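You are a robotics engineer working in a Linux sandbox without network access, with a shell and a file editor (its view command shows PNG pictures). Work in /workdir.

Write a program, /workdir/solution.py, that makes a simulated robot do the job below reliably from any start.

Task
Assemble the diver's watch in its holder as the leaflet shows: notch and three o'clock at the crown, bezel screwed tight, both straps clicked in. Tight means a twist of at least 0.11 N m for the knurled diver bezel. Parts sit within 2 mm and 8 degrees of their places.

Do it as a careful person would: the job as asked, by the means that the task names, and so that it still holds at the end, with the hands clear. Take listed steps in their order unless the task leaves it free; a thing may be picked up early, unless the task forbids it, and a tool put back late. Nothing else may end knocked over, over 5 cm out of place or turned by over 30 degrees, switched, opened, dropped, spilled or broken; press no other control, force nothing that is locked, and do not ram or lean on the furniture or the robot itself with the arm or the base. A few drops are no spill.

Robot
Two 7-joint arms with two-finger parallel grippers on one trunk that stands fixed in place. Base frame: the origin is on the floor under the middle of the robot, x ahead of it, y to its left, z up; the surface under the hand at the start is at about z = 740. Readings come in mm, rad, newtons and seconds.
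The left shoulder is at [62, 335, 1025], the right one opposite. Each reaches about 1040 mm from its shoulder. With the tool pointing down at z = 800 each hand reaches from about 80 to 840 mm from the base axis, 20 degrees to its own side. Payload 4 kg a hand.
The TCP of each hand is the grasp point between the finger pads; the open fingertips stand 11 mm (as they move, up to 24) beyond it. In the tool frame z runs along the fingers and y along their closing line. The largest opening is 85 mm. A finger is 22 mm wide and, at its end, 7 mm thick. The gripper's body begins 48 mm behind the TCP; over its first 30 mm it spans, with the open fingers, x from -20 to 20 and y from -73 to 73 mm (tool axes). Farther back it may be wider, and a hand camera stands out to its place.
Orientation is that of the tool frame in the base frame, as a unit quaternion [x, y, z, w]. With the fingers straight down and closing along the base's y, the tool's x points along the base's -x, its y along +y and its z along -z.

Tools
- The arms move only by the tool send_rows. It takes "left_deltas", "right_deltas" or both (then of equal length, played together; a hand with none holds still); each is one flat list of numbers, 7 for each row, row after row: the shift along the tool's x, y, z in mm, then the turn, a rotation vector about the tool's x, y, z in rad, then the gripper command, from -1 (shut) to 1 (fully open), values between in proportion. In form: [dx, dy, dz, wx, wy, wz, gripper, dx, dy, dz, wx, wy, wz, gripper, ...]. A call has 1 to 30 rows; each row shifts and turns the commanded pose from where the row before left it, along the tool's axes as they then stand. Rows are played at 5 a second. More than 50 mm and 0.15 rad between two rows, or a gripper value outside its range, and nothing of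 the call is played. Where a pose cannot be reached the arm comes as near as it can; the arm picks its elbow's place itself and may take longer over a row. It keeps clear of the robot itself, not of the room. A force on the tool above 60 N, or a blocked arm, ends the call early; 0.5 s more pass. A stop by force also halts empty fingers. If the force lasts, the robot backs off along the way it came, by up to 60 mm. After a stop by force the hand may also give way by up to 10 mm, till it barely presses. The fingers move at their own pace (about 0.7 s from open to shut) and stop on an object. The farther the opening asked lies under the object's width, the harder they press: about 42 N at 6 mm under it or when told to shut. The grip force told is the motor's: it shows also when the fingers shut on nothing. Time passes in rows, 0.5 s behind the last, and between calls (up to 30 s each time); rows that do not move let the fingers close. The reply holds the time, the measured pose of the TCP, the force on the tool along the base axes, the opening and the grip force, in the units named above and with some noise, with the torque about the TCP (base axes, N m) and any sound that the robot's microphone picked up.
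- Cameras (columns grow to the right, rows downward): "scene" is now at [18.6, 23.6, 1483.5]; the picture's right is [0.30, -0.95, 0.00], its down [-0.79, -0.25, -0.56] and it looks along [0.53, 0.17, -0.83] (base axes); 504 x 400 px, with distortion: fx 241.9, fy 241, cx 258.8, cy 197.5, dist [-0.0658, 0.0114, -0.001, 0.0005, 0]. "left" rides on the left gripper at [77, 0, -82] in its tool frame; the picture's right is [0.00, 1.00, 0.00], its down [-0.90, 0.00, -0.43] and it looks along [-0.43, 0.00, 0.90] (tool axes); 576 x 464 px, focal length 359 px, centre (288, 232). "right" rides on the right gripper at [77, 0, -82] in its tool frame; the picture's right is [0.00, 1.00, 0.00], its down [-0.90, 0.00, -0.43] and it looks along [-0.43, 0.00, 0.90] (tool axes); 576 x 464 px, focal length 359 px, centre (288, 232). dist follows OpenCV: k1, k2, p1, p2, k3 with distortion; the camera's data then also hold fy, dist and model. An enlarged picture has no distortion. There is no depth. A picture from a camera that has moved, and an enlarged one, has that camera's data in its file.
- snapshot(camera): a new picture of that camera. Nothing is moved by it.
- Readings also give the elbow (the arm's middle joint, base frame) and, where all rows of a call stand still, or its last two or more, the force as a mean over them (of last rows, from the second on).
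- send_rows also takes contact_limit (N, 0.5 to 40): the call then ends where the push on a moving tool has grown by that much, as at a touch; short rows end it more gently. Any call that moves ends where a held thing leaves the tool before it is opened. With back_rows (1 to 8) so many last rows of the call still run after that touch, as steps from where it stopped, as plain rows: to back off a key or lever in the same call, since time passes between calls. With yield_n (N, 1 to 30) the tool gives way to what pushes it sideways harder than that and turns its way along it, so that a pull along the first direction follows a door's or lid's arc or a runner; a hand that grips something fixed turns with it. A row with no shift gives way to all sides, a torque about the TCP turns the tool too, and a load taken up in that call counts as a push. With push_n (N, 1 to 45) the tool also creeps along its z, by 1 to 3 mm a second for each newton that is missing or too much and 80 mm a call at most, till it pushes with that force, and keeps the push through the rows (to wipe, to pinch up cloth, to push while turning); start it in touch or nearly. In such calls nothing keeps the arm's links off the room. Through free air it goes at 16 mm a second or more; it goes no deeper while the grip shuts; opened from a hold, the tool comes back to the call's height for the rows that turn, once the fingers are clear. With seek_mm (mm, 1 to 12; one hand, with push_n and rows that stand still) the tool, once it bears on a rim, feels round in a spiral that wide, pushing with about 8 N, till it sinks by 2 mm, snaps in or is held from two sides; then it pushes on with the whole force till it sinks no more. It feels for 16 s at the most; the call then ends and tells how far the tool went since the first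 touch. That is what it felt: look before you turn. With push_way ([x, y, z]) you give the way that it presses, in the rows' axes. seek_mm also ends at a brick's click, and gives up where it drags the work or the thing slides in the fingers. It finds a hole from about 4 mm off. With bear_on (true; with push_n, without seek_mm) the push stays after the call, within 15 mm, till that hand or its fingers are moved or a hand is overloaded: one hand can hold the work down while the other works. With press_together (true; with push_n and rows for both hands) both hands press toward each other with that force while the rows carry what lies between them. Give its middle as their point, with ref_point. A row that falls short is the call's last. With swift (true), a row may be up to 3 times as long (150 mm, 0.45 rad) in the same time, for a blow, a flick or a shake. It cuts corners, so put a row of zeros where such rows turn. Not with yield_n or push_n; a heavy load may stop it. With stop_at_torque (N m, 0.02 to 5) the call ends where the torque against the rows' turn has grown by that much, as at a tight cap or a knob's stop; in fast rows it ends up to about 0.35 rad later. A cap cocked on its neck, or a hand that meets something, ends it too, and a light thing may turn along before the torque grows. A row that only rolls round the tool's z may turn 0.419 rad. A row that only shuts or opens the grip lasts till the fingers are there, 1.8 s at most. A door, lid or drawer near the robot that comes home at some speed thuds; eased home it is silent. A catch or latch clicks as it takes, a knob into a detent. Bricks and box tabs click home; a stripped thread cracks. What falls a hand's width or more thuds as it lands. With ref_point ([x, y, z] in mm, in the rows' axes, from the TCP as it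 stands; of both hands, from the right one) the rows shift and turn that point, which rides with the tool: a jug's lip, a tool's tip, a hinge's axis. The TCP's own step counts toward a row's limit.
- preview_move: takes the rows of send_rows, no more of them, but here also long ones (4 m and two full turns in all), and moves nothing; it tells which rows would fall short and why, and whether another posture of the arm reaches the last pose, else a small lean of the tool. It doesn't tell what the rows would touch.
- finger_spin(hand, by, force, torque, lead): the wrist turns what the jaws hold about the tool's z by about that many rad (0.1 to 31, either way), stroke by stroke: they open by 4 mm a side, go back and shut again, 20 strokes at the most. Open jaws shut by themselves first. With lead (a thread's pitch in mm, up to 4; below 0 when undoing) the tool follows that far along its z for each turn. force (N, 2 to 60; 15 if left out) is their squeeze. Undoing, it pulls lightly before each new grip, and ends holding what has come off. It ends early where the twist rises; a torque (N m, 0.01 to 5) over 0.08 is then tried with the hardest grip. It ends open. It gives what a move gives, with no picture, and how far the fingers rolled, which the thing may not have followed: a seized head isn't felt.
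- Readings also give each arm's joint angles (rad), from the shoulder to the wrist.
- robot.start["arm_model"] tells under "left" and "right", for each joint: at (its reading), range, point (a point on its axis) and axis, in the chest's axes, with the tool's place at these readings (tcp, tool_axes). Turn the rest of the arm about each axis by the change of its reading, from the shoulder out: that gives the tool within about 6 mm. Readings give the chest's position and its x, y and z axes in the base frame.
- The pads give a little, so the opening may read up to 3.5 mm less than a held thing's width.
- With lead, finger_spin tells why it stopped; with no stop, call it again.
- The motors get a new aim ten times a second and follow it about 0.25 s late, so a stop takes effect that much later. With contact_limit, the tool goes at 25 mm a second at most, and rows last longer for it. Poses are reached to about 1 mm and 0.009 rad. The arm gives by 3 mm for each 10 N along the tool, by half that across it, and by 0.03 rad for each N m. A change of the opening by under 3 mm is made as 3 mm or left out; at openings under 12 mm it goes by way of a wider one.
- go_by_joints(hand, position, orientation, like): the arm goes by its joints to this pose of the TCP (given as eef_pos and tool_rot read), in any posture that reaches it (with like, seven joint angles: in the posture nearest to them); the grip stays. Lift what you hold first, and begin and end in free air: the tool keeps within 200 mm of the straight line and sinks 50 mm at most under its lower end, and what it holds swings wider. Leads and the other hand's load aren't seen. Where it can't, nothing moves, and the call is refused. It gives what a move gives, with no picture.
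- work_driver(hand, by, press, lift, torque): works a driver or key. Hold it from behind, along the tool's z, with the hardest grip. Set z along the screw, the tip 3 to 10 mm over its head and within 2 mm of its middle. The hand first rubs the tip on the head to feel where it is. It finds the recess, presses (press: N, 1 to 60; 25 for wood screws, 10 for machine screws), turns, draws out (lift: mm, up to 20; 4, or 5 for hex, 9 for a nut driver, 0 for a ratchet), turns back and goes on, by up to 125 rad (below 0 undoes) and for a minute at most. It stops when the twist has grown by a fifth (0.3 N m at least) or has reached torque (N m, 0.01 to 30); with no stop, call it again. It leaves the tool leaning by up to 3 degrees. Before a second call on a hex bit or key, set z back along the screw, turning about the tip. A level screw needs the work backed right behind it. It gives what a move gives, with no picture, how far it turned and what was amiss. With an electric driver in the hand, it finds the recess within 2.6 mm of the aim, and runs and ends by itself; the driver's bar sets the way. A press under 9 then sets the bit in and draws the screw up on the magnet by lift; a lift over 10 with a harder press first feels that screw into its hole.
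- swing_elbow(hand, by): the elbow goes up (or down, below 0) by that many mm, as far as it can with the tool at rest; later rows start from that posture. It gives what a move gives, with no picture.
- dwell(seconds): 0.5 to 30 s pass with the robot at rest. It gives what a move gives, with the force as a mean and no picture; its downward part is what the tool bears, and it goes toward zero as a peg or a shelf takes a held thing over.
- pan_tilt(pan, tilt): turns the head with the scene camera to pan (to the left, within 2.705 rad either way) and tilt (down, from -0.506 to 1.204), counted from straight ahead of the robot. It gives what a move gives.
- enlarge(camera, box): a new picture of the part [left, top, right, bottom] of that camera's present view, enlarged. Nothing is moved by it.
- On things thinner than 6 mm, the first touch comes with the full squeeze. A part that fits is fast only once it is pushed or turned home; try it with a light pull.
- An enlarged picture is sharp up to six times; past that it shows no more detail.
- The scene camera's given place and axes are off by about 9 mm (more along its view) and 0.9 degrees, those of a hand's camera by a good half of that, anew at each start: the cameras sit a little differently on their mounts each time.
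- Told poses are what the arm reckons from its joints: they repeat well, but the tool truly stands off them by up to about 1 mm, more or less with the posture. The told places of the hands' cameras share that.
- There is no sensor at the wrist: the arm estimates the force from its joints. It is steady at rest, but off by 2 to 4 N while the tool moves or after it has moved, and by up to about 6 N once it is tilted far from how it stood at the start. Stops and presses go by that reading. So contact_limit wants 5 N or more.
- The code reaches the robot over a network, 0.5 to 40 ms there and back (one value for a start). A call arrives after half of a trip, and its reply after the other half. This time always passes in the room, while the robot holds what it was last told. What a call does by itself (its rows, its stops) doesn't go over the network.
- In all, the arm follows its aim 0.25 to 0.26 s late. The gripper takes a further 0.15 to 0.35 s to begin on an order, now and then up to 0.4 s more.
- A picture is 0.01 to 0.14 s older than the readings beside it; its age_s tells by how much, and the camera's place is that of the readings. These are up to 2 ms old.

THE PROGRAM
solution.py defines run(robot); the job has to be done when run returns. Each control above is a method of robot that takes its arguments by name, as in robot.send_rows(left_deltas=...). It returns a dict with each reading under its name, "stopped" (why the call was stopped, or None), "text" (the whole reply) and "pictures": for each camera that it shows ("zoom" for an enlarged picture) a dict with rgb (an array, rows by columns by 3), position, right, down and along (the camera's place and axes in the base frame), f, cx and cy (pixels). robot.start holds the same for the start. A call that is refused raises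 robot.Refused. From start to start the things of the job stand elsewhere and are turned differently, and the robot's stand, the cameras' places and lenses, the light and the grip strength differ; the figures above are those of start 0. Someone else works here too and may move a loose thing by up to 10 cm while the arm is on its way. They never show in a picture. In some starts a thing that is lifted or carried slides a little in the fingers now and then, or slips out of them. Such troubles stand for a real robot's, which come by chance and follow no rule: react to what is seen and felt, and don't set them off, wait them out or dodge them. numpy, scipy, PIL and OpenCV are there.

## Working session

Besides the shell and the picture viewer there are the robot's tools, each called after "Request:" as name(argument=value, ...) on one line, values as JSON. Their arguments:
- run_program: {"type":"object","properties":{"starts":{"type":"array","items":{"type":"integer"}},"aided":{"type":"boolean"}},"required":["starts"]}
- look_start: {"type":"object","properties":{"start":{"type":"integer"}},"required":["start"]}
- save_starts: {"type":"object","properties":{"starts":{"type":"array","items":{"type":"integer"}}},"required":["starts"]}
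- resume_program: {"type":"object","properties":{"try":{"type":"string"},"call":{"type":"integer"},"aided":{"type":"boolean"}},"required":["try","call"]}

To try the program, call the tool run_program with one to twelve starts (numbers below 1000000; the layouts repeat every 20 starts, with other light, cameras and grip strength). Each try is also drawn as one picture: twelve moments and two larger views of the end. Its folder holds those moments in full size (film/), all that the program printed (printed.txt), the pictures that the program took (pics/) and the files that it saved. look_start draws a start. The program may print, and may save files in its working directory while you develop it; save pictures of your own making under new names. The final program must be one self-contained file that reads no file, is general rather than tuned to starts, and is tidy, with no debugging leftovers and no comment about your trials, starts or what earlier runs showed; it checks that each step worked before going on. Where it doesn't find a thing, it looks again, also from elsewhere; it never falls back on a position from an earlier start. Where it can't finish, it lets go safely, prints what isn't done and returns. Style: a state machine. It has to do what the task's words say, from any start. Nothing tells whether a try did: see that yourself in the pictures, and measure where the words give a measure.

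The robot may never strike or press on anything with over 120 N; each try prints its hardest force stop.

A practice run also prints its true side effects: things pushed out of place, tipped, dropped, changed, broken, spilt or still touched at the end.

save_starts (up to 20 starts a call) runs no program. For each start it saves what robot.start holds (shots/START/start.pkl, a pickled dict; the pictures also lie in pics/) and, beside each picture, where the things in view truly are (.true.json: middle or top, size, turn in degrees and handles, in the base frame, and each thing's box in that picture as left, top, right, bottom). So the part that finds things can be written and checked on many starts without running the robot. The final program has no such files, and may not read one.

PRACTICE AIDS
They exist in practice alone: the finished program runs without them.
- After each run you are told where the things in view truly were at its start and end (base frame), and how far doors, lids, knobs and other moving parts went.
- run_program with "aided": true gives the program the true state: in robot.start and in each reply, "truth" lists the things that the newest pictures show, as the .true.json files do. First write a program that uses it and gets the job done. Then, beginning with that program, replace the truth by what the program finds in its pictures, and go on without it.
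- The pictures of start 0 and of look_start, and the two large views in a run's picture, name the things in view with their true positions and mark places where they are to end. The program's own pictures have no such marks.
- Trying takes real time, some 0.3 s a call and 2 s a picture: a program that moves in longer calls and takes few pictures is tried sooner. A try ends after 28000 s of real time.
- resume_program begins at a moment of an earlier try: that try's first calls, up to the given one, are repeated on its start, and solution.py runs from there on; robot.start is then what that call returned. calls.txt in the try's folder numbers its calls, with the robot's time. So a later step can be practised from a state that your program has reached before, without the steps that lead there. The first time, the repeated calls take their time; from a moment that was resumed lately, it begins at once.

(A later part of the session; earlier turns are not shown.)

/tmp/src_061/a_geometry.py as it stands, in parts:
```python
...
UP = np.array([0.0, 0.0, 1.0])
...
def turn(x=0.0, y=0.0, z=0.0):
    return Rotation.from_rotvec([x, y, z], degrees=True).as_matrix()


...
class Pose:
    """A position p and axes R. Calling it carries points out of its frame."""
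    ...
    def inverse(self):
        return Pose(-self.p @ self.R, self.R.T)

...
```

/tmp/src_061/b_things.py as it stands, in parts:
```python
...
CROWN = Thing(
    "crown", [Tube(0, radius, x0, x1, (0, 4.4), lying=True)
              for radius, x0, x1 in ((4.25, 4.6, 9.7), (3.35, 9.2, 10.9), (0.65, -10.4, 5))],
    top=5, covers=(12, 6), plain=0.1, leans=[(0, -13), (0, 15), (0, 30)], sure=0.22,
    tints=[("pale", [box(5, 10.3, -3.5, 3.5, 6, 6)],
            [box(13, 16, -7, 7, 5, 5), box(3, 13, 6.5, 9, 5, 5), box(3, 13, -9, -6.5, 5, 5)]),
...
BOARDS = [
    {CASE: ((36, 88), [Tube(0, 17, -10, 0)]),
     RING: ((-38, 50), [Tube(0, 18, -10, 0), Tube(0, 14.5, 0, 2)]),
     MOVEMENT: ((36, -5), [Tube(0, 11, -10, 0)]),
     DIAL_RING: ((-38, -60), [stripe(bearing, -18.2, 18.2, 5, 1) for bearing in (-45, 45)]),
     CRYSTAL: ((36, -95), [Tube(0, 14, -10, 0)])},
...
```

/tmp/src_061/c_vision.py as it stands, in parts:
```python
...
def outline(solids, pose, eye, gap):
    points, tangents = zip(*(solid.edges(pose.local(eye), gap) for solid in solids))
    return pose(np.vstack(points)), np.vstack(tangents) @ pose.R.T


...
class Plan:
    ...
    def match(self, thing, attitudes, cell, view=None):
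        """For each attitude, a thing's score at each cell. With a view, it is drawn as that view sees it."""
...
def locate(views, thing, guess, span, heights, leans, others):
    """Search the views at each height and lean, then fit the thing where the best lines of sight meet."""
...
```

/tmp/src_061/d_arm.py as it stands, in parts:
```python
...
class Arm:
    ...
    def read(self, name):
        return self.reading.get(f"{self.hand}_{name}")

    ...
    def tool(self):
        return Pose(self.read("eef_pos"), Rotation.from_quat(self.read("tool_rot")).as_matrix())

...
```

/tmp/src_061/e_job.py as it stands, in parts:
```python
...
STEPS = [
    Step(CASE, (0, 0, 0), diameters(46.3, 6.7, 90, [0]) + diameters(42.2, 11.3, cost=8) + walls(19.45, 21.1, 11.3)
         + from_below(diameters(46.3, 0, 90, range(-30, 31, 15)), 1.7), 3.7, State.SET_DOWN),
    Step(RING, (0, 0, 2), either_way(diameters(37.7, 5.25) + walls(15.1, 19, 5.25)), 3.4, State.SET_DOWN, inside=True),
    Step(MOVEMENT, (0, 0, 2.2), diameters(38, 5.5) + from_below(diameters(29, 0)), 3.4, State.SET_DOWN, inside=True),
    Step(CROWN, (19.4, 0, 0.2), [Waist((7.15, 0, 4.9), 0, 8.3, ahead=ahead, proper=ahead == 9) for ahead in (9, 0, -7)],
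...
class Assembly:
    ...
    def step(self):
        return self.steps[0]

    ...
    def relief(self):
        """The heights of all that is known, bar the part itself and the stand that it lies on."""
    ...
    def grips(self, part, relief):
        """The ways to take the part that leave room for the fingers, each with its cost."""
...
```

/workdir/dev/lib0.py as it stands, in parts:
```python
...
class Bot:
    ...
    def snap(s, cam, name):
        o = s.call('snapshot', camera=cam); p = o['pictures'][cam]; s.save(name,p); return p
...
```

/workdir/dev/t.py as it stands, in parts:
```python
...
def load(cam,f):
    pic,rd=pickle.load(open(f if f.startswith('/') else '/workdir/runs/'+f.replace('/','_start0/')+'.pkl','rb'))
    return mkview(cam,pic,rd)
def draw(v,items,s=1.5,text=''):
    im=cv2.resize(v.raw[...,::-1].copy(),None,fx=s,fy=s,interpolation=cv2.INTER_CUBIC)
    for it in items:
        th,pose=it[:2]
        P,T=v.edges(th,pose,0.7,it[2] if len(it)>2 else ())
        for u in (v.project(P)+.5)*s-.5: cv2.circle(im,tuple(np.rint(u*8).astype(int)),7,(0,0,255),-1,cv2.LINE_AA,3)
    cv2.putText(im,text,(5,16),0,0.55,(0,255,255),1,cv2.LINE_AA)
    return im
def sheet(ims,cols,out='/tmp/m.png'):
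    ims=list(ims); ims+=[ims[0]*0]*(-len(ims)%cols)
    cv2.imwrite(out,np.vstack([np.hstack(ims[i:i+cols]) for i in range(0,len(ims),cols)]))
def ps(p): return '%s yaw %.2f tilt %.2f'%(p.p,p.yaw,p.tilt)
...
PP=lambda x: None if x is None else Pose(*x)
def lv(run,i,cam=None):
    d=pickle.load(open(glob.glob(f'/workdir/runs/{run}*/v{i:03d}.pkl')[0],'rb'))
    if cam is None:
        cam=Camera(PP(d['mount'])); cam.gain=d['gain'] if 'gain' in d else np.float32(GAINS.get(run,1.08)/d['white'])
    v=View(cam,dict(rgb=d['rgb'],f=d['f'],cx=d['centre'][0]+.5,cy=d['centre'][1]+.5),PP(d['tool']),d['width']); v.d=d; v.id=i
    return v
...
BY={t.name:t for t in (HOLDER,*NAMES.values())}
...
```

View /workdir/shots/0/pics/000_scene.png

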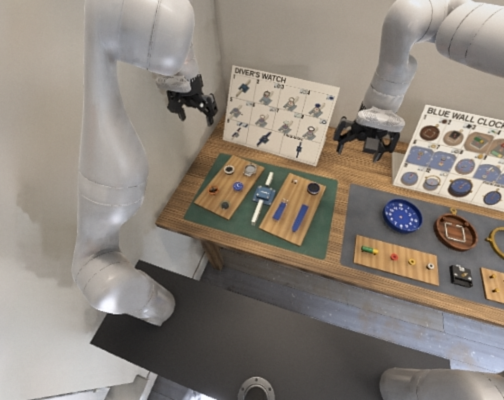

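```bash
cd /workdir; sed -n 230,243p runs/061_start120/log.txt | cut -c1-170; echo; grep -n "DROP" runs/061_start123/log.txt | tail -1; sed -n 222,246p runs/061_start123/log.txt | cut -c1-170; python3 - <<'E'
exec(open('dev/t.py').read())
for r in ('061_start120','061_start123'):
    for f in sorted(glob.glob(f'runs/{r}/v*.pkl')):
        i=int(f[-7:-4]); v=lv(r,i)
        if v.d['step']==3 and v.tool.p[2]<900: print(r,i,v.d['state'],v.tool.p,round(v.tool.yaw),round(v.f),v.d['truth'].get('stemmed diver crown'))
E
```

```text
  DROP at row 2 of 5
      . 282 tips [51.99 -0.33 22.9 ] b -1.4 F [ 0.3  0.  -0.2] Mz 0.04 w 16.4 0.1
      T stemmed diver crown [549.0, 72.0, 759.0] 65.0 62 [747.0, 771.0]
      . 283 tips [52.06 -0.53 22.6 ] b -1.4 F [ 0.48 -0.01 -0.34] Mz 0.01 w 16.4 0.0
      T stemmed diver crown [552.0, 80.0, 760.0] 113.0 90 [749.0, 770.0]
  TROUBLE Trouble('dropped on purpose')
RECOVER crown  call 283 t 463 cpu 127 w 16.4/0.0 
FIND crown  call 284 t 464 cpu 127 w 16.4/0.0 
    survey crown [(555.0, 86.0, -135), (601.0, 269.0, -83), (721.0, 9.0, 172)]
    fit crown [76, 77] [ 17.76 -18.86  14.08] yaw 2.7 tilt 6.1 met 0.20 moved [ 1.02 -0.05 -0.54] [ 0.    6.1  -4.72]
    fit crown [76, 77] [ 17.88 -18.82  14.26] yaw 2.4 tilt 6.0 met 0.21 moved [ 0.54  0.06 -0.98] [-0.    6.04 -2.09]
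    fit crown [76, 77] [ 12.48 -18.63  10.08] yaw 16.3 tilt 28.7 met 0.17 moved [0.5  0.56 0.82] [-0.   -1.35  2.49]
    fit crown [76, 77] [ 17.   -17.84  14.42] yaw 8.0 tilt 3.6 met 0.16 moved [ 0.08  0.88 -0.77] [-0.    3.62 -2.45]
      ! 318 send_rows ['left hand out of reach, approached as far as the arm can: row 2 (row 2: joint 7 at its end (1 is at the shoulder); short by 5.0 mm and 0.017 rad)'

215:  DROP at row 3 of 5
    survey crown [(525.0, 108.0, -90), (400.0, 150.0, 165), (727.0, 395.0, -105)]
    fit crown [72, 73] [ 48.6    9.31 -24.14] yaw -1.7 tilt 0.1 met 0.39 moved [ 0.22 -0.05  0.66] [0.   0.07 1.24]
    fit crown [72, 73] [ 48.62   9.32 -24.05] yaw -1.4 tilt 0.2 met 0.39 moved [-0.02 -0.14 -0.04] [ 0.    0.2  -1.49]
    fit crown [72, 73] [ 47.16   9.32 -22.87] yaw -0.6 tilt 11.0 met 0.34 moved [0.38 0.2  0.28] [-0.   -4.   -0.64]
    fit crown [72, 73] [ 47.24   9.35 -22.99] yaw -1.1 tilt 10.3 met 0.33 moved [0.48 0.19 0.18] [-0.   -4.74  1.78]
    fit crown [72, 73] [ 48.65   9.31 -24.02] yaw -1.5 tilt 0.0 met 0.39 moved [ 0.04 -0.01 -0.  ] [ 0.    0.   -0.13]
PICK crown  call 289 t 455 cpu 129 w 85.3/0.0 
    grip of 2 part [529.06 105.77 740.21] yaw -91.6 tilt 0.0 cost 60 side -92 tips [-0.2  -7.15  1.6 ] w 8.3 pitch 0.0 grounded False proper False
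    land 3 [0.34 0.08 0.35] yaw -0.32 F [-1.6 -0.9  3.2]
SET_ASIDE crown  call 296 t 472 cpu 129 w 8.4/32.5 
      T stemmed diver crown [529.0, 107.0, 789.0] -92.0 30 [783.0, 795.0]
      T stemmed diver crown [529.0, 107.0, 792.0] -92.0 30 [786.0, 798.0]
      ! 299 send_rows ['stopped in row 4 (left hand): the held thing left the tool; the commanded pose is now the measured one']
      T stemmed diver crown [544.0, 50.0, 760.0] 111.0 90 [749.0, 770.0]
  TROUBLE Trouble('stopped in row 4 (left hand): the held thing left the tool; the commanded pose is now the measured one')
RECOVER crown  call 299 t 476 cpu 130 w 10.7/0.0 
FIND crown  call 301 t 479 cpu 130 w 15.9/0.0 
    survey crown [(540.0, 54.0, -158), (608.0, 158.0, -15), (583.0, 150.0, 90)]
    fit crown [84, 85] [-4.58 87.62 -7.39] yaw 74.1 tilt 0.2 met 0.08 moved [-0.05 -0.01  0.13] [ 0.   -0.18 -0.98]
    fit crown [84, 85] [-4.39 87.7  -7.6 ] yaw 75.1 tilt 3.0 met 0.08 moved [ 0.08 -0.16 -0.07] [0.   3.02 0.01]
    fit crown [84, 85] [-4.08 88.96 -6.48] yaw 74.5 tilt 0.3 met 0.08 moved [ 0.71 -0.47  0.65] [ 0.    0.27 -0.53]
    fit crown [84, 85] [-4.12 87.53 -6.45] yaw 77.4 tilt 3.4 met 0.08 moved [-0.15 -0.28  0.23] [ 0.    3.45 -0.62]
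    fit crown [84, 85] [-4.84 87.57 -9.5 ] yaw 72.3 tilt 0.7 met 0.09 moved [ 0.06 -0.13 -0.24] [0.   0.69 0.19]
    survey crown [(401.0, 157.0, -165), (290.0, -67.0, 15), (609.0, 157.0, -15)]
    fit crown [94, 95] [  -4.42 -117.51   -7.42] yaw -73.7 tilt 1.2 met 0.08 moved [ 0.21 -0.02  1.25] [ 0.   -1.16  1.22]
061_start120 66 FIND [573.4 112.7 808.7] -98 1164 ([607.0, 64.0, 763.0], -99.0, 0, [759.0, 767.0])
061_start120 67 FIND [606.9  62.8 808.6] -97 1325 ([607.0, 64.0, 763.0], -99.0, 0, [759.0, 767.0])
061_start120 74 FIND [558.2 146.7 810.2] -135 858 ([552.0, 80.0, 760.0], 113.0, 90, [749.0, 770.0])
061_start120 75 FIND [555.5  86.6 810.3] -135 970 ([552.0, 80.0, 760.0], 113.0, 90, [749.0, 770.0])
061_start120 76 FIND [481.9 165.9 809.8] -92 858 ([552.0, 80.0, 760.0], 113.0, 90, [749.0, 770.0])
061_start120 77 FIND [520.5 119.7 810. ] -92 975 ([552.0, 80.0, 760.0], 113.0, 90, [749.0, 770.0])
061_start120 78 FIND [555.2 308.4 809.7] -82 858 ([552.0, 80.0, 760.0], 113.0, 90, [749.0, 770.0])
061_start120 79 FIND [601.2 269.2 810.6] -82 979 ([552.0, 80.0, 760.0], 113.0, 90, [749.0, 770.0])
061_start120 80 FIND [766.   46.1 814.7] 171 845 ([552.0, 80.0, 760.0], 113.0, 90, [749.0, 770.0])
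061_start120 87 FIND [670.6  69.1 810.4] 0 854 ([552.0, 80.0, 760.0], 113.0, 90, [749.0, 770.0])
061_start120 88 FIND [714.2  29.3 811.8] 0 985 ([552.0, 80.0, 760.0], 113.0, 90, [749.0, 770.0])
061_start120 89 FIND [670.6  86.7 810. ] 0 854 ([552.0, 80.0, 760.0], 113.0, 90, [749.0, 770.0])
061_start120 90 FIND [714.7  46.5 810.9] 0 979 ([552.0, 80.0, 760.0], 113.0, 90, [749.0, 770.0])
061_start120 91 FIND [666.7  96.9 810.5] 7 854 ([552.0, 80.0, 760.0], 113.0, 90, [749.0, 770.0])
061_start120 92 FIND [716.3  63.2 811. ] 7 980 ([552.0, 80.0, 760.0], 113.0, 90, [749.0, 770.0])
061_start120 99 FIND [457.9 177.4 810.3] 165 851 ([552.0, 80.0, 760.0], 113.0, 90, [749.0, 770.0])
061_start120 100 FIND [403.9 150.4 809.7] 165 966 ([552.0, 80.0, 760.0], 113.0, 90, [749.0, 770.0])
061_start120 101 FIND [353.  269.2 808.7] -112 844 ([552.0, 80.0, 760.0], 113.0, 90, [749.0, 770.0])
061_start120 102 FIND [298.6 243.5 808.5] -112 961 ([552.0, 80.0, 760.0], 113.0, 90, [749.0, 770.0])
061_start123 64 FIND [579.1  84.  809.5] -105 1103 ([608.0, 32.0, 763.0], -101.0, 0, [759.0, 767.0])
061_start123 65 FIND [605.   29.8 808.9] -105 1260 ([608.0, 32.0, 763.0], -101.0, 0, [759.0, 767.0])
061_start123 72 FIND [484.6 152.9 809.3] -90 801 ([529.0, 106.0, 744.0], -92.0, 30, [738.0, 750.0])
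061_start123 73 FIND [524.7 108.  809.1] -90 920 ([529.0, 106.0, 744.0], -92.0, 30, [738.0, 750.0])
061_start123 80 FIND [566.2 108.1 808.5] -157 798 ([544.0, 50.0, 760.0], 111.0, 90, [749.0, 770.0])
061_start123 81 FIND [539.5  53.8 809.9] -157 930 ([544.0, 50.0, 760.0], 111.0, 90, [749.0, 770.0])
061_start123 82 FIND [494.3 137.6 808.7] -91 800 ([544.0, 50.0, 760.0], 111.0, 90, [749.0, 770.0])
061_start123 83 FIND [532.8  91.5 809.2] -92 923 ([544.0, 50.0, 760.0], 111.0, 90, [749.0, 770.0])
061_start123 84 FIND [554.3 131.  809.3] -15 798 ([544.0, 50.0, 760.0], 111.0, 90, [749.0, 770.0])
061_start123 85 FIND [608.  158.3 808.7] -15 919 ([544.0, 50.0, 760.0], 111.0, 90, [749.0, 770.0])
061_start123 86 FIND [541.7 105.9 809.2] 90 804 ([544.0, 50.0, 760.0], 111.0, 90, [749.0, 770.0])
061_start123 87 FIND [582.  151.5 808.1] 90 919 ([544.0, 50.0, 760.0], 111.0, 90, [749.0, 770.0])
061_start123 94 FIND [455.2 130.1 809.4] -165 801 ([544.0, 50.0, 760.0], 111.0, 90, [749.0, 770.0])
061_start123 95 FIND [400.5 157.3 809.2] -165 920 ([544.0, 50.0, 760.0], 111.0, 90, [749.0, 770.0])
061_start123 96 FIND [235.8 -38.9 808. ] 15 798 ([544.0, 50.0, 760.0], 111.0, 90, [749.0, 770.0])
061_start123 97 FIND [289.9 -65.6 808. ] 15 919 ([544.0, 50.0, 760.0], 111.0, 90, [749.0, 770.0])
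061_start123 98 FIND [554.3 130.8 809.6] -15 804 ([544.0, 50.0, 760.0], 111.0, 90, [749.0, 770.0])
061_start123 99 FIND [608.5 157.6 809.8] -15 923 ([544.0, 50.0, 760.0], 111.0, 90, [749.0, 770.0])
061_start123 106 FIND [302.5 -47.  808.9] -75 798 ([544.0, 50.0, 760.0], 111.0, 90, [749.0, 770.0])
061_start123 107 FIND [ 275.7 -101.3  809.3] -75 923 ([544.0, 50.0, 760.0], 111.0, 90, [749.0, 770.0])
061_start123 108 FIND [349.4 -67.2 809.3] -105 801 ([544.0, 50.0, 760.0], 111.0, 90, [749.0, 770.0])
061_start123 109 FIND [ 299.4 -101.2  809.5] -105 925 ([544.0, 50.0, 760.0], 111.0, 90, [749.0, 770.0])
061_start123 110 FIND [ 352.5 -228.7  809.4] 113 800 ([544.0, 50.0, 760.0], 111.0, 90, [749.0, 770.0])
061_start123 111 FIND [ 298.2 -202.2  809.3] 113 923 ([544.0, 50.0, 760.0], 111.0, 90, [749.0, 770.0])
061_start123 118 FIND [760.8 345.7 809.6] -165 804 ([544.0, 50.0, 760.0], 111.0, 90, [749.0, 770.0])
061_start123 119 FIND [707.3 372.4 808.9] -165 923 ([544.0, 50.0, 760.0], 111.0, 90, [749.0, 770.0])
061_start123 120 FIND [779.5 136.1 811.9] 177 797 ([544.0, 50.0, 760.0], 111.0, 90, [749.0, 770.0])
061_start123 127 FIND [671.3 348.4 809.6] 15 801 ([544.0, 50.0, 760.0], 111.0, 90, [749.0, 770.0])
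061_start123 128 FIND [704.3 399.2 809.5] 15 923 ([544.0, 50.0, 760.0], 111.0, 90, [749.0, 770.0])
061_start123 129 FIND [658.3 341.8 810.5] 0 807 ([544.0, 50.0, 760.0], 111.0, 90, [749.0, 770.0])
061_start123 130 FIND [703.1 382.7 809.3] 0 919 ([544.0, 50.0, 760.0], 111.0, 90, [749.0, 770.0])
061_start123 131 FIND [665.5 319.2 809.9] 8 804 ([544.0, 50.0, 760.0], 111.0, 90, [749.0, 770.0])
061_start123 132 FIND [704.6 365.7 809.2] 8 919 ([544.0, 50.0, 760.0], 111.0, 90, [749.0, 770.0])
061_start123 139 FIND [454.3 130.5 808.8] -165 804 ([544.0, 50.0, 760.0], 111.0, 90, [749.0, 770.0])
061_start123 140 FIND [400.2 157.9 809.2] -165 923 ([544.0, 50.0, 760.0], 111.0, 90, [749.0, 770.0])
061_start123 141 FIND [553.8 129.6 808.5] -15 795 ([544.0, 50.0, 760.0], 111.0, 90, [749.0, 770.0])
061_start123 142 FIND [608.9 156.7 808.4] -15 919 ([544.0, 50.0, 760.0], 111.0, 90, [749.0, 770.0])
061_start123 143 FIND [234.7 -37.3 809.8] 15 801 ([544.0, 50.0, 760.0], 111.0, 90, [749.0, 770.0])
061_start123 144 FIND [288.9 -64.1 809. ] 15 920 ([544.0, 50.0, 760.0], 111.0, 90, [749.0, 770.0])
061_start123 151 FIND [302.7 -48.6 808.7] -75 800 ([544.0, 50.0, 760.0], 111.0, 90, [749.0, 770.0])
061_start123 152 FIND [ 276.3 -102.4  809.2] -75 923 ([544.0, 50.0, 760.0], 111.0, 90, [749.0, 770.0])
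061_start123 153 FIND [349.7 -68.6 809.2] -105 804 ([544.0, 50.0, 760.0], 111.0, 90, [749.0, 770.0])
061_start123 154 FIND [ 299.2 -102.1  809.6] -105 925 ([544.0, 50.0, 760.0], 111.0, 90, [749.0, 770.0])
061_start123 155 FIND [455.3 132.9 809.4] -165 804 ([544.0, 50.0, 760.0], 111.0, 90, [749.0, 770.0])
061_start123 156 FIND [401.1 159.4 809.7] -165 925 ([544.0, 50.0, 760.0], 111.0, 90, [749.0, 770.0])
061_start123 163 FIND [820.5 347.2 815.2] -165 771 ([544.0, 50.0, 760.0], 111.0, 90, [749.0, 770.0])
061_start123 164 FIND [770.6 373.9 809. ] -165 920 ([544.0, 50.0, 760.0], 111.0, 90, [749.0, 770.0])
```

```bash
cd /workdir; cat > /tmp/t1.py <<'E'
exec(open('dev/t.py').read())
ims=[]
for r,ids,g in (('061_start120',(74,75),(555,86,-135)),('061_start123',(80,81),(540,54,-158))):
    vs=[lv(r,i) for i in ids]; h=PP(vs[0].d['holder']); levels=h.p[2]+np.array((-5,-15,-24,2,11))
    guess=Pose([g[0],g[1],h.p[2]-5],turn(z=g[2]))
    t=time.time()
    p,met=locate(vs,CROWN,guess,30,levels,[(0,0)]+CROWN.leans+[(0,90)],[])
    print(p.p,p.R[:,0],met,time.time()-t,vs[0].d['truth']['stemmed diver crown'])
    ims+=[draw(v,[(CROWN,p)],1.0) for v in vs]
sheet(ims,2)
E
python3 /tmp/t1.py
```

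```text
[555.55  83.68 761.09] [-0.   -0.02 -1.  ] 0.36447505369373934 8.646660804748535 ([552.0, 80.0, 760.0], 113.0, 90, [749.0, 770.0])
[540.    54.   759.21] [-0.93 -0.37 -0.  ] 0.0 8.130290031433105 ([544.0, 50.0, 760.0], 111.0, 90, [749.0, 770.0])
```

View /tmp/m.png

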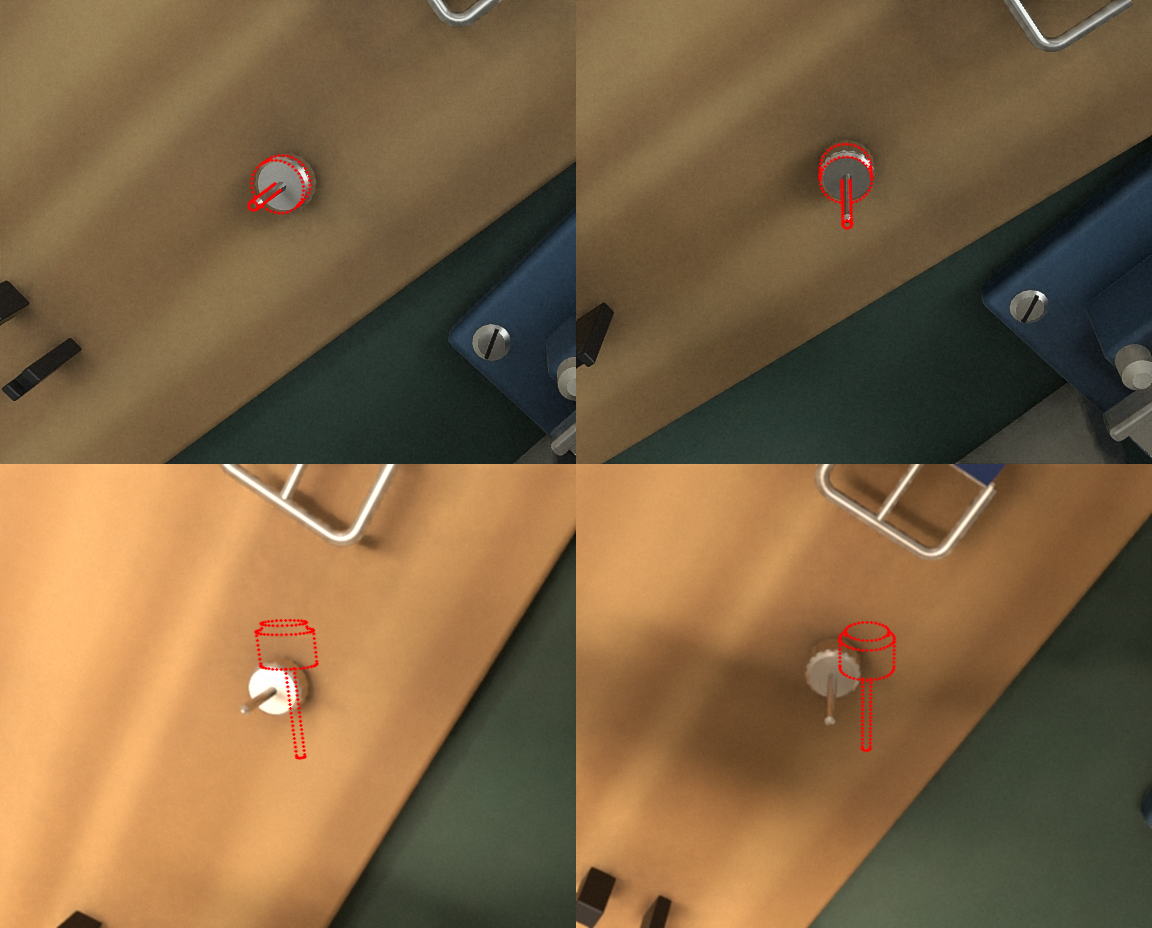

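```bash
cd /workdir; python3 - <<'E'
import glob,re,collections
C=collections.defaultdict(list)
key={'case':'steel diver case','casing ring':'notched casing ring','movement':'blue dial movement','crown':'stemmed diver crown','dial ring':'orange dial ring','crystal':'thick diver crystal','bezel':'knurled diver bezel','short strap':'short diver strap','long strap':'long diver strap'}
for f in sorted(glob.glob('runs/*/log.txt')):
    L=open(f).read().splitlines(); cur=None; last={}; pend=None
    for l in L:
        m=re.match(r'([A-Z_]+) (.*?)  call',l)
        if m:
            cur=m.group(2)
            if pend and m.group(1) in('PICK','GIVE_UP','CHECK'):
                if key.get(pend[0]) in last: C[pend[0]].append((f[5:8],pend[1],last[key[pend[0]]]))
                pend=None
        m=re.match(r'\s+T (.*?) \[(.*?)\] (\S+) (\S+) \[(\S+),',l)
        if m: last[m.group(1)]=(int(float(m.group(4))),int(float(m.group(5))))
        if 'TROUBLE' in l and ('on purpose' in l or 'left the tool' in l or 'slipped' in l): pend=(cur,'p' if 'purpose' in l else 'R')
for k,v in C.items(): print(k,' '.join('%s%s:%d/%d'%(a,b,*c) for a,b,c in v))
E
```

```text
movement 028R:0/766 038p:21/737 061p:35/742 061p:21/737 061p:4/739 061p:0/740 061p:16/739 061p:30/744
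casing ring 035R:0/740 038p:0/749 041R:0/766 041R:0/766 061p:0/749 061p:29/747 061p:0/749 061p:0/749 061p:30/745 061p:35/745
dial ring 035R:90/733 035R:21/749 035R:20/748 035R:20/748 035R:0/749 061p:0/749 061p:0/749 061p:0/749 061R:0/749 061R:0/749 061R:0/749
short strap 035R:0/759 035R:0/759 046R:33/749 061p:0/740
long strap 035R:0/759 035R:29/748 035R:0/759 041R:1/766 046R:0/749 061p:0/740
case 038p:0/759 038p:176/742 041R:0/764 046R:13/738 061p:4/746 061p:0/749 061p:0/759 061p:0/749 061R:0/749 061p:0/749 061R:0/759 061p:12/762 061R:0/740
bezel 041R:22/746 061p:19/747
crown 061p:90/749 061p:60/738 061p:30/738 061R:90/749 061p:0/740 061p:90/749
crystal 061p:0/775
```

```bash
cd /workdir; cat > /tmp/t2.py <<'E'
exec(open('dev/t.py').read())
ims=[]
for r,ids in (('052_start0',(3,4)),('054_start0',(3,4,7,8,11,15))):
    for i in ids:
        v=lv(r,i); ims.append(cv2.resize(draw(v,[],1.0,f'{r} {i}'),None,fx=.7,fy=.7,interpolation=cv2.INTER_AREA))
for f in sorted(glob.glob('runs/038_start12/v*.pkl')):
    i=int(f[-7:-4]); v=lv('038_start12',i); t=v.d['truth'].get('steel diver case')
    if t and t[2]>150 and v.tool.p[2]<900 and np.linalg.norm(v.tool.p[:2]-t[0][:2])<15: print(i,t); ims.append(cv2.resize(draw(v,[],1.0,f'38 {i}'),None,fx=.7,fy=.7,interpolation=cv2.INTER_AREA)); break
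sheet(ims,3)
E
python3 /tmp/t2.py
```

```text
37 ([469.0, 216.0, 749.0], 120.0, 176, [742.0, 756.0])
```

View /tmp/m.png

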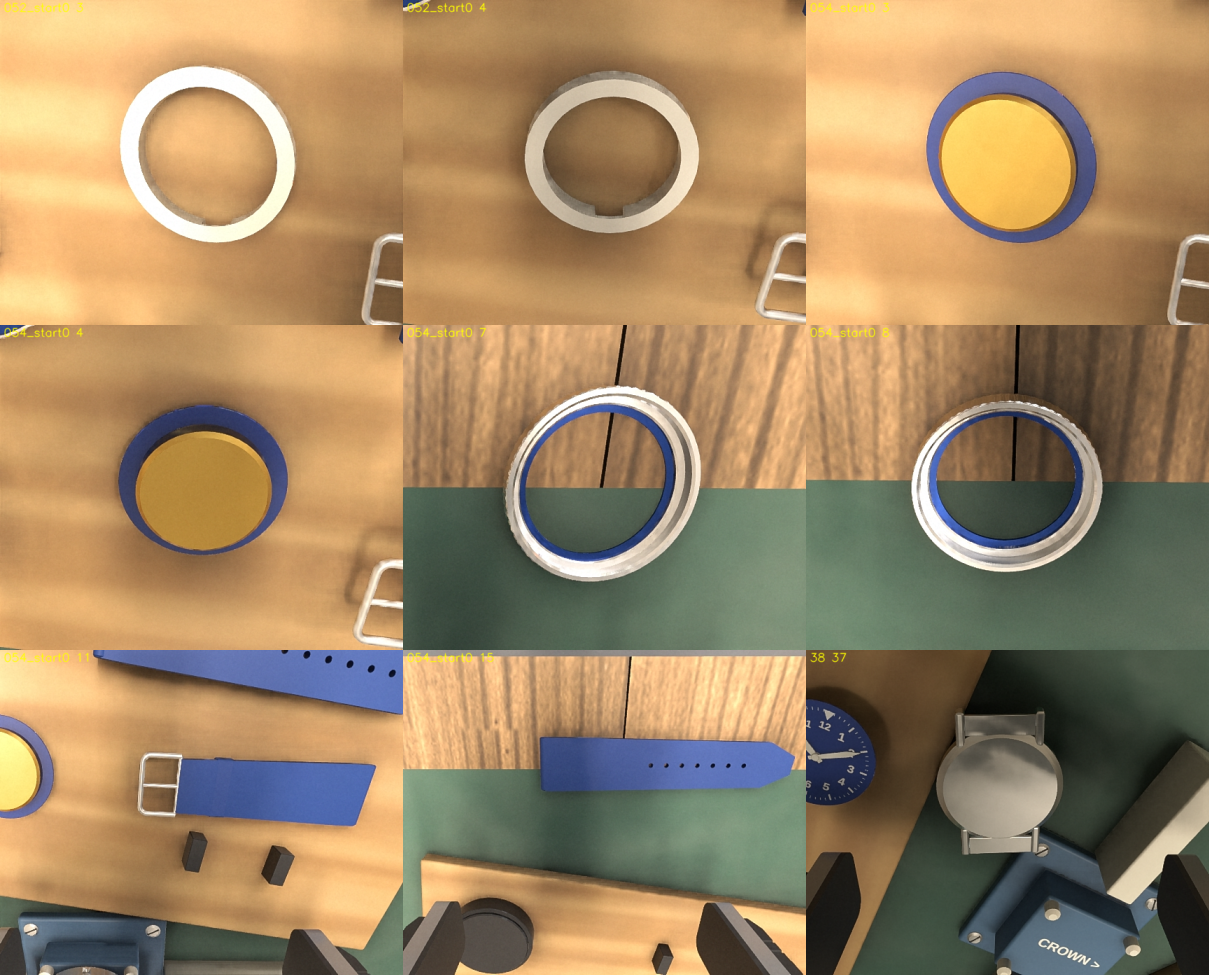

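```bash
cd /workdir; cat > dev/j.py <<'E'
# offline Assembly from a snapshot
import sys,pickle,glob,time
for f in sorted(glob.glob('/workdir/src/[a-e]_*.py')): exec(compile(open(f).read(),f,'exec'))
exec(open('/workdir/dev/t.py').read().split('\n',2)[2])
S0=pickle.load(open('/workdir/shots/0/start.pkl','rb'))
class FakeRobot: start=S0
def snaps(run):
    out=[]
    with open(glob.glob(f'/workdir/runs/{run}*/snap.pkl')[0],'rb') as f:
        while True:
            try: out.append(pickle.load(f))
            except EOFError: return out
def job(d):
    j=Assembly(FakeRobot); j.steps=STEPS[d['step']:]; j.arm.shoulder=d['shoulder']
    j.holder,j.case,j.part=PP(d['holder']),PP(d['case']),PP(d['part'])
    j.places={BY[k]:[PP(p) for p in v] for k,v in d['places'].items()}; j.boards=[(BOARDS[i],PP(p)) for i,p in d['boards']]
    return j
def relief_im(j,marks=(),s=2,half=(170,290)):
    r=j.relief(); h=r.heights; im=cv2.applyColorMap(np.uint8(np.clip((h-738)*6,0,255)),cv2.COLORMAP_TURBO); im=cv2.resize(im,None,fx=s,fy=s,interpolation=cv2.INTER_NEAREST)
    for P,c in marks:
        for p in P: cv2.circle(im,tuple(int(v) for v in ((p[:2]-r.corner)*s)[::-1]),1,c,-1)
    return im[(400-half[0])*s:(400+half[0])*s,(400-half[1])*s:(400+half[1])*s][::-1,::-1].copy()
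E
cat > /tmp/t3.py <<'E'
exec(open('dev/j.py').read())
ims=[]
for r in ('061_start122','061_start121','061_start124'):
    d=[x for x in snaps(r) if x['state']=='PICK'][-1]; j=job(d); print(r,j.step.thing.name,ps(j.holder.inverse()*j.part),len(list(j.grips(j.part,j.relief()))))
    ims.append(relief_im(j,[(outline(j.step.thing.solids,j.part,UP,1)[0],(255,255,255))],s=1))
sheet(ims,2)
E
python3 /tmp/t3.py; for r in 121 122 124 125; do echo == $r; cat runs/061_start$r/printed.txt | cut -c1-150 | uniq -c; done
```

```text
061_start122 movement [-33.08 -51.8  -22.26] yaw -24.20 tilt 4.07 0
061_start121 dial ring [-114.63  -44.36  -15.  ] yaw 3.76 tilt 0.00 4
061_start124 dial ring [-122.97  -36.75  -15.  ] yaw 12.64 tilt 0.00 5
== 121
      1 SET_DOWN, case: dropped on purpose
      1 SET_DOWN, casing ring: dropped on purpose
      1 SET_DOWN, movement: dropped on purpose
      1 SLIDE_IN, crown: dropped on purpose
      1 SET_DOWN, dial ring: dropped on purpose
      8 PICK, dial ring: there is no room for the fingers
      1 Not done: dial ring, crystal, bezel, short strap, long strap
== 122
      1 SET_DOWN, case: dropped on purpose
      1 SET_DOWN, casing ring: dropped on purpose
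      1 SET_DOWN, movement: dropped on purpose
      8 PICK, movement: there is no room for the fingers
      1 Not done: movement, crown, dial ring, crystal, bezel, short strap, long strap
== 124
      1 SET_DOWN, case: dropped on purpose
      1 SET_DOWN, casing ring: dropped on purpose
      1 SET_DOWN, movement: dropped on purpose
      1 SLIDE_IN, crown: dropped on purpose
      1 SET_DOWN, dial ring: dropped on purpose
      8 PICK, dial ring: there is no room for the fingers
      1 Not done: dial ring, crystal, bezel, short strap, long strap
== 125
      1 SET_DOWN, case: stopped in row 5 (left hand): the held thing left the tool; the commanded pose is now the measured one
      1 SET_DOWN, case: dropped on purpose
      1 SET_ASIDE, case: stopped in row 5 (left hand): the held thing left the tool; the commanded pose is now the measured one
      1 PICK, case: stopped in row 9 (left hand): the force on the tool changed by as much as was asked; the commanded pose now lies on the row's line, as far
      1 SET_DOWN, casing ring: dropped on purpose
      1 SET_DOWN, movement: dropped on purpose
      1 SLIDE_IN, crown: dropped on purpose
      1 SET_DOWN, dial ring: dropped on purpose
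      1 SET_DOWN, dial ring: stopped in row 3 (left hand): the held thing left the tool; the commanded pose is now the measured one
      1 SET_DOWN, dial ring: stopped in row 6 (left hand): the held thing left the tool; the commanded pose is now the measured one
      1 SET_DOWN, dial ring: stopped in row 7 (left hand): the held thing left the tool; the commanded pose is now the measured one
      1 SET_DOWN, crystal: dropped on purpose
      1 LAY_ON, bezel: dropped on purpose
      1 LAY_ON, bezel: something is in the way of the hand
      4 LAY_ON, bezel: it catches on the case
      1 LAY_ON, short strap: dropped on purpose
      1 LAY_ON, long strap: dropped on purpose
      1 The watch is assembled.
```

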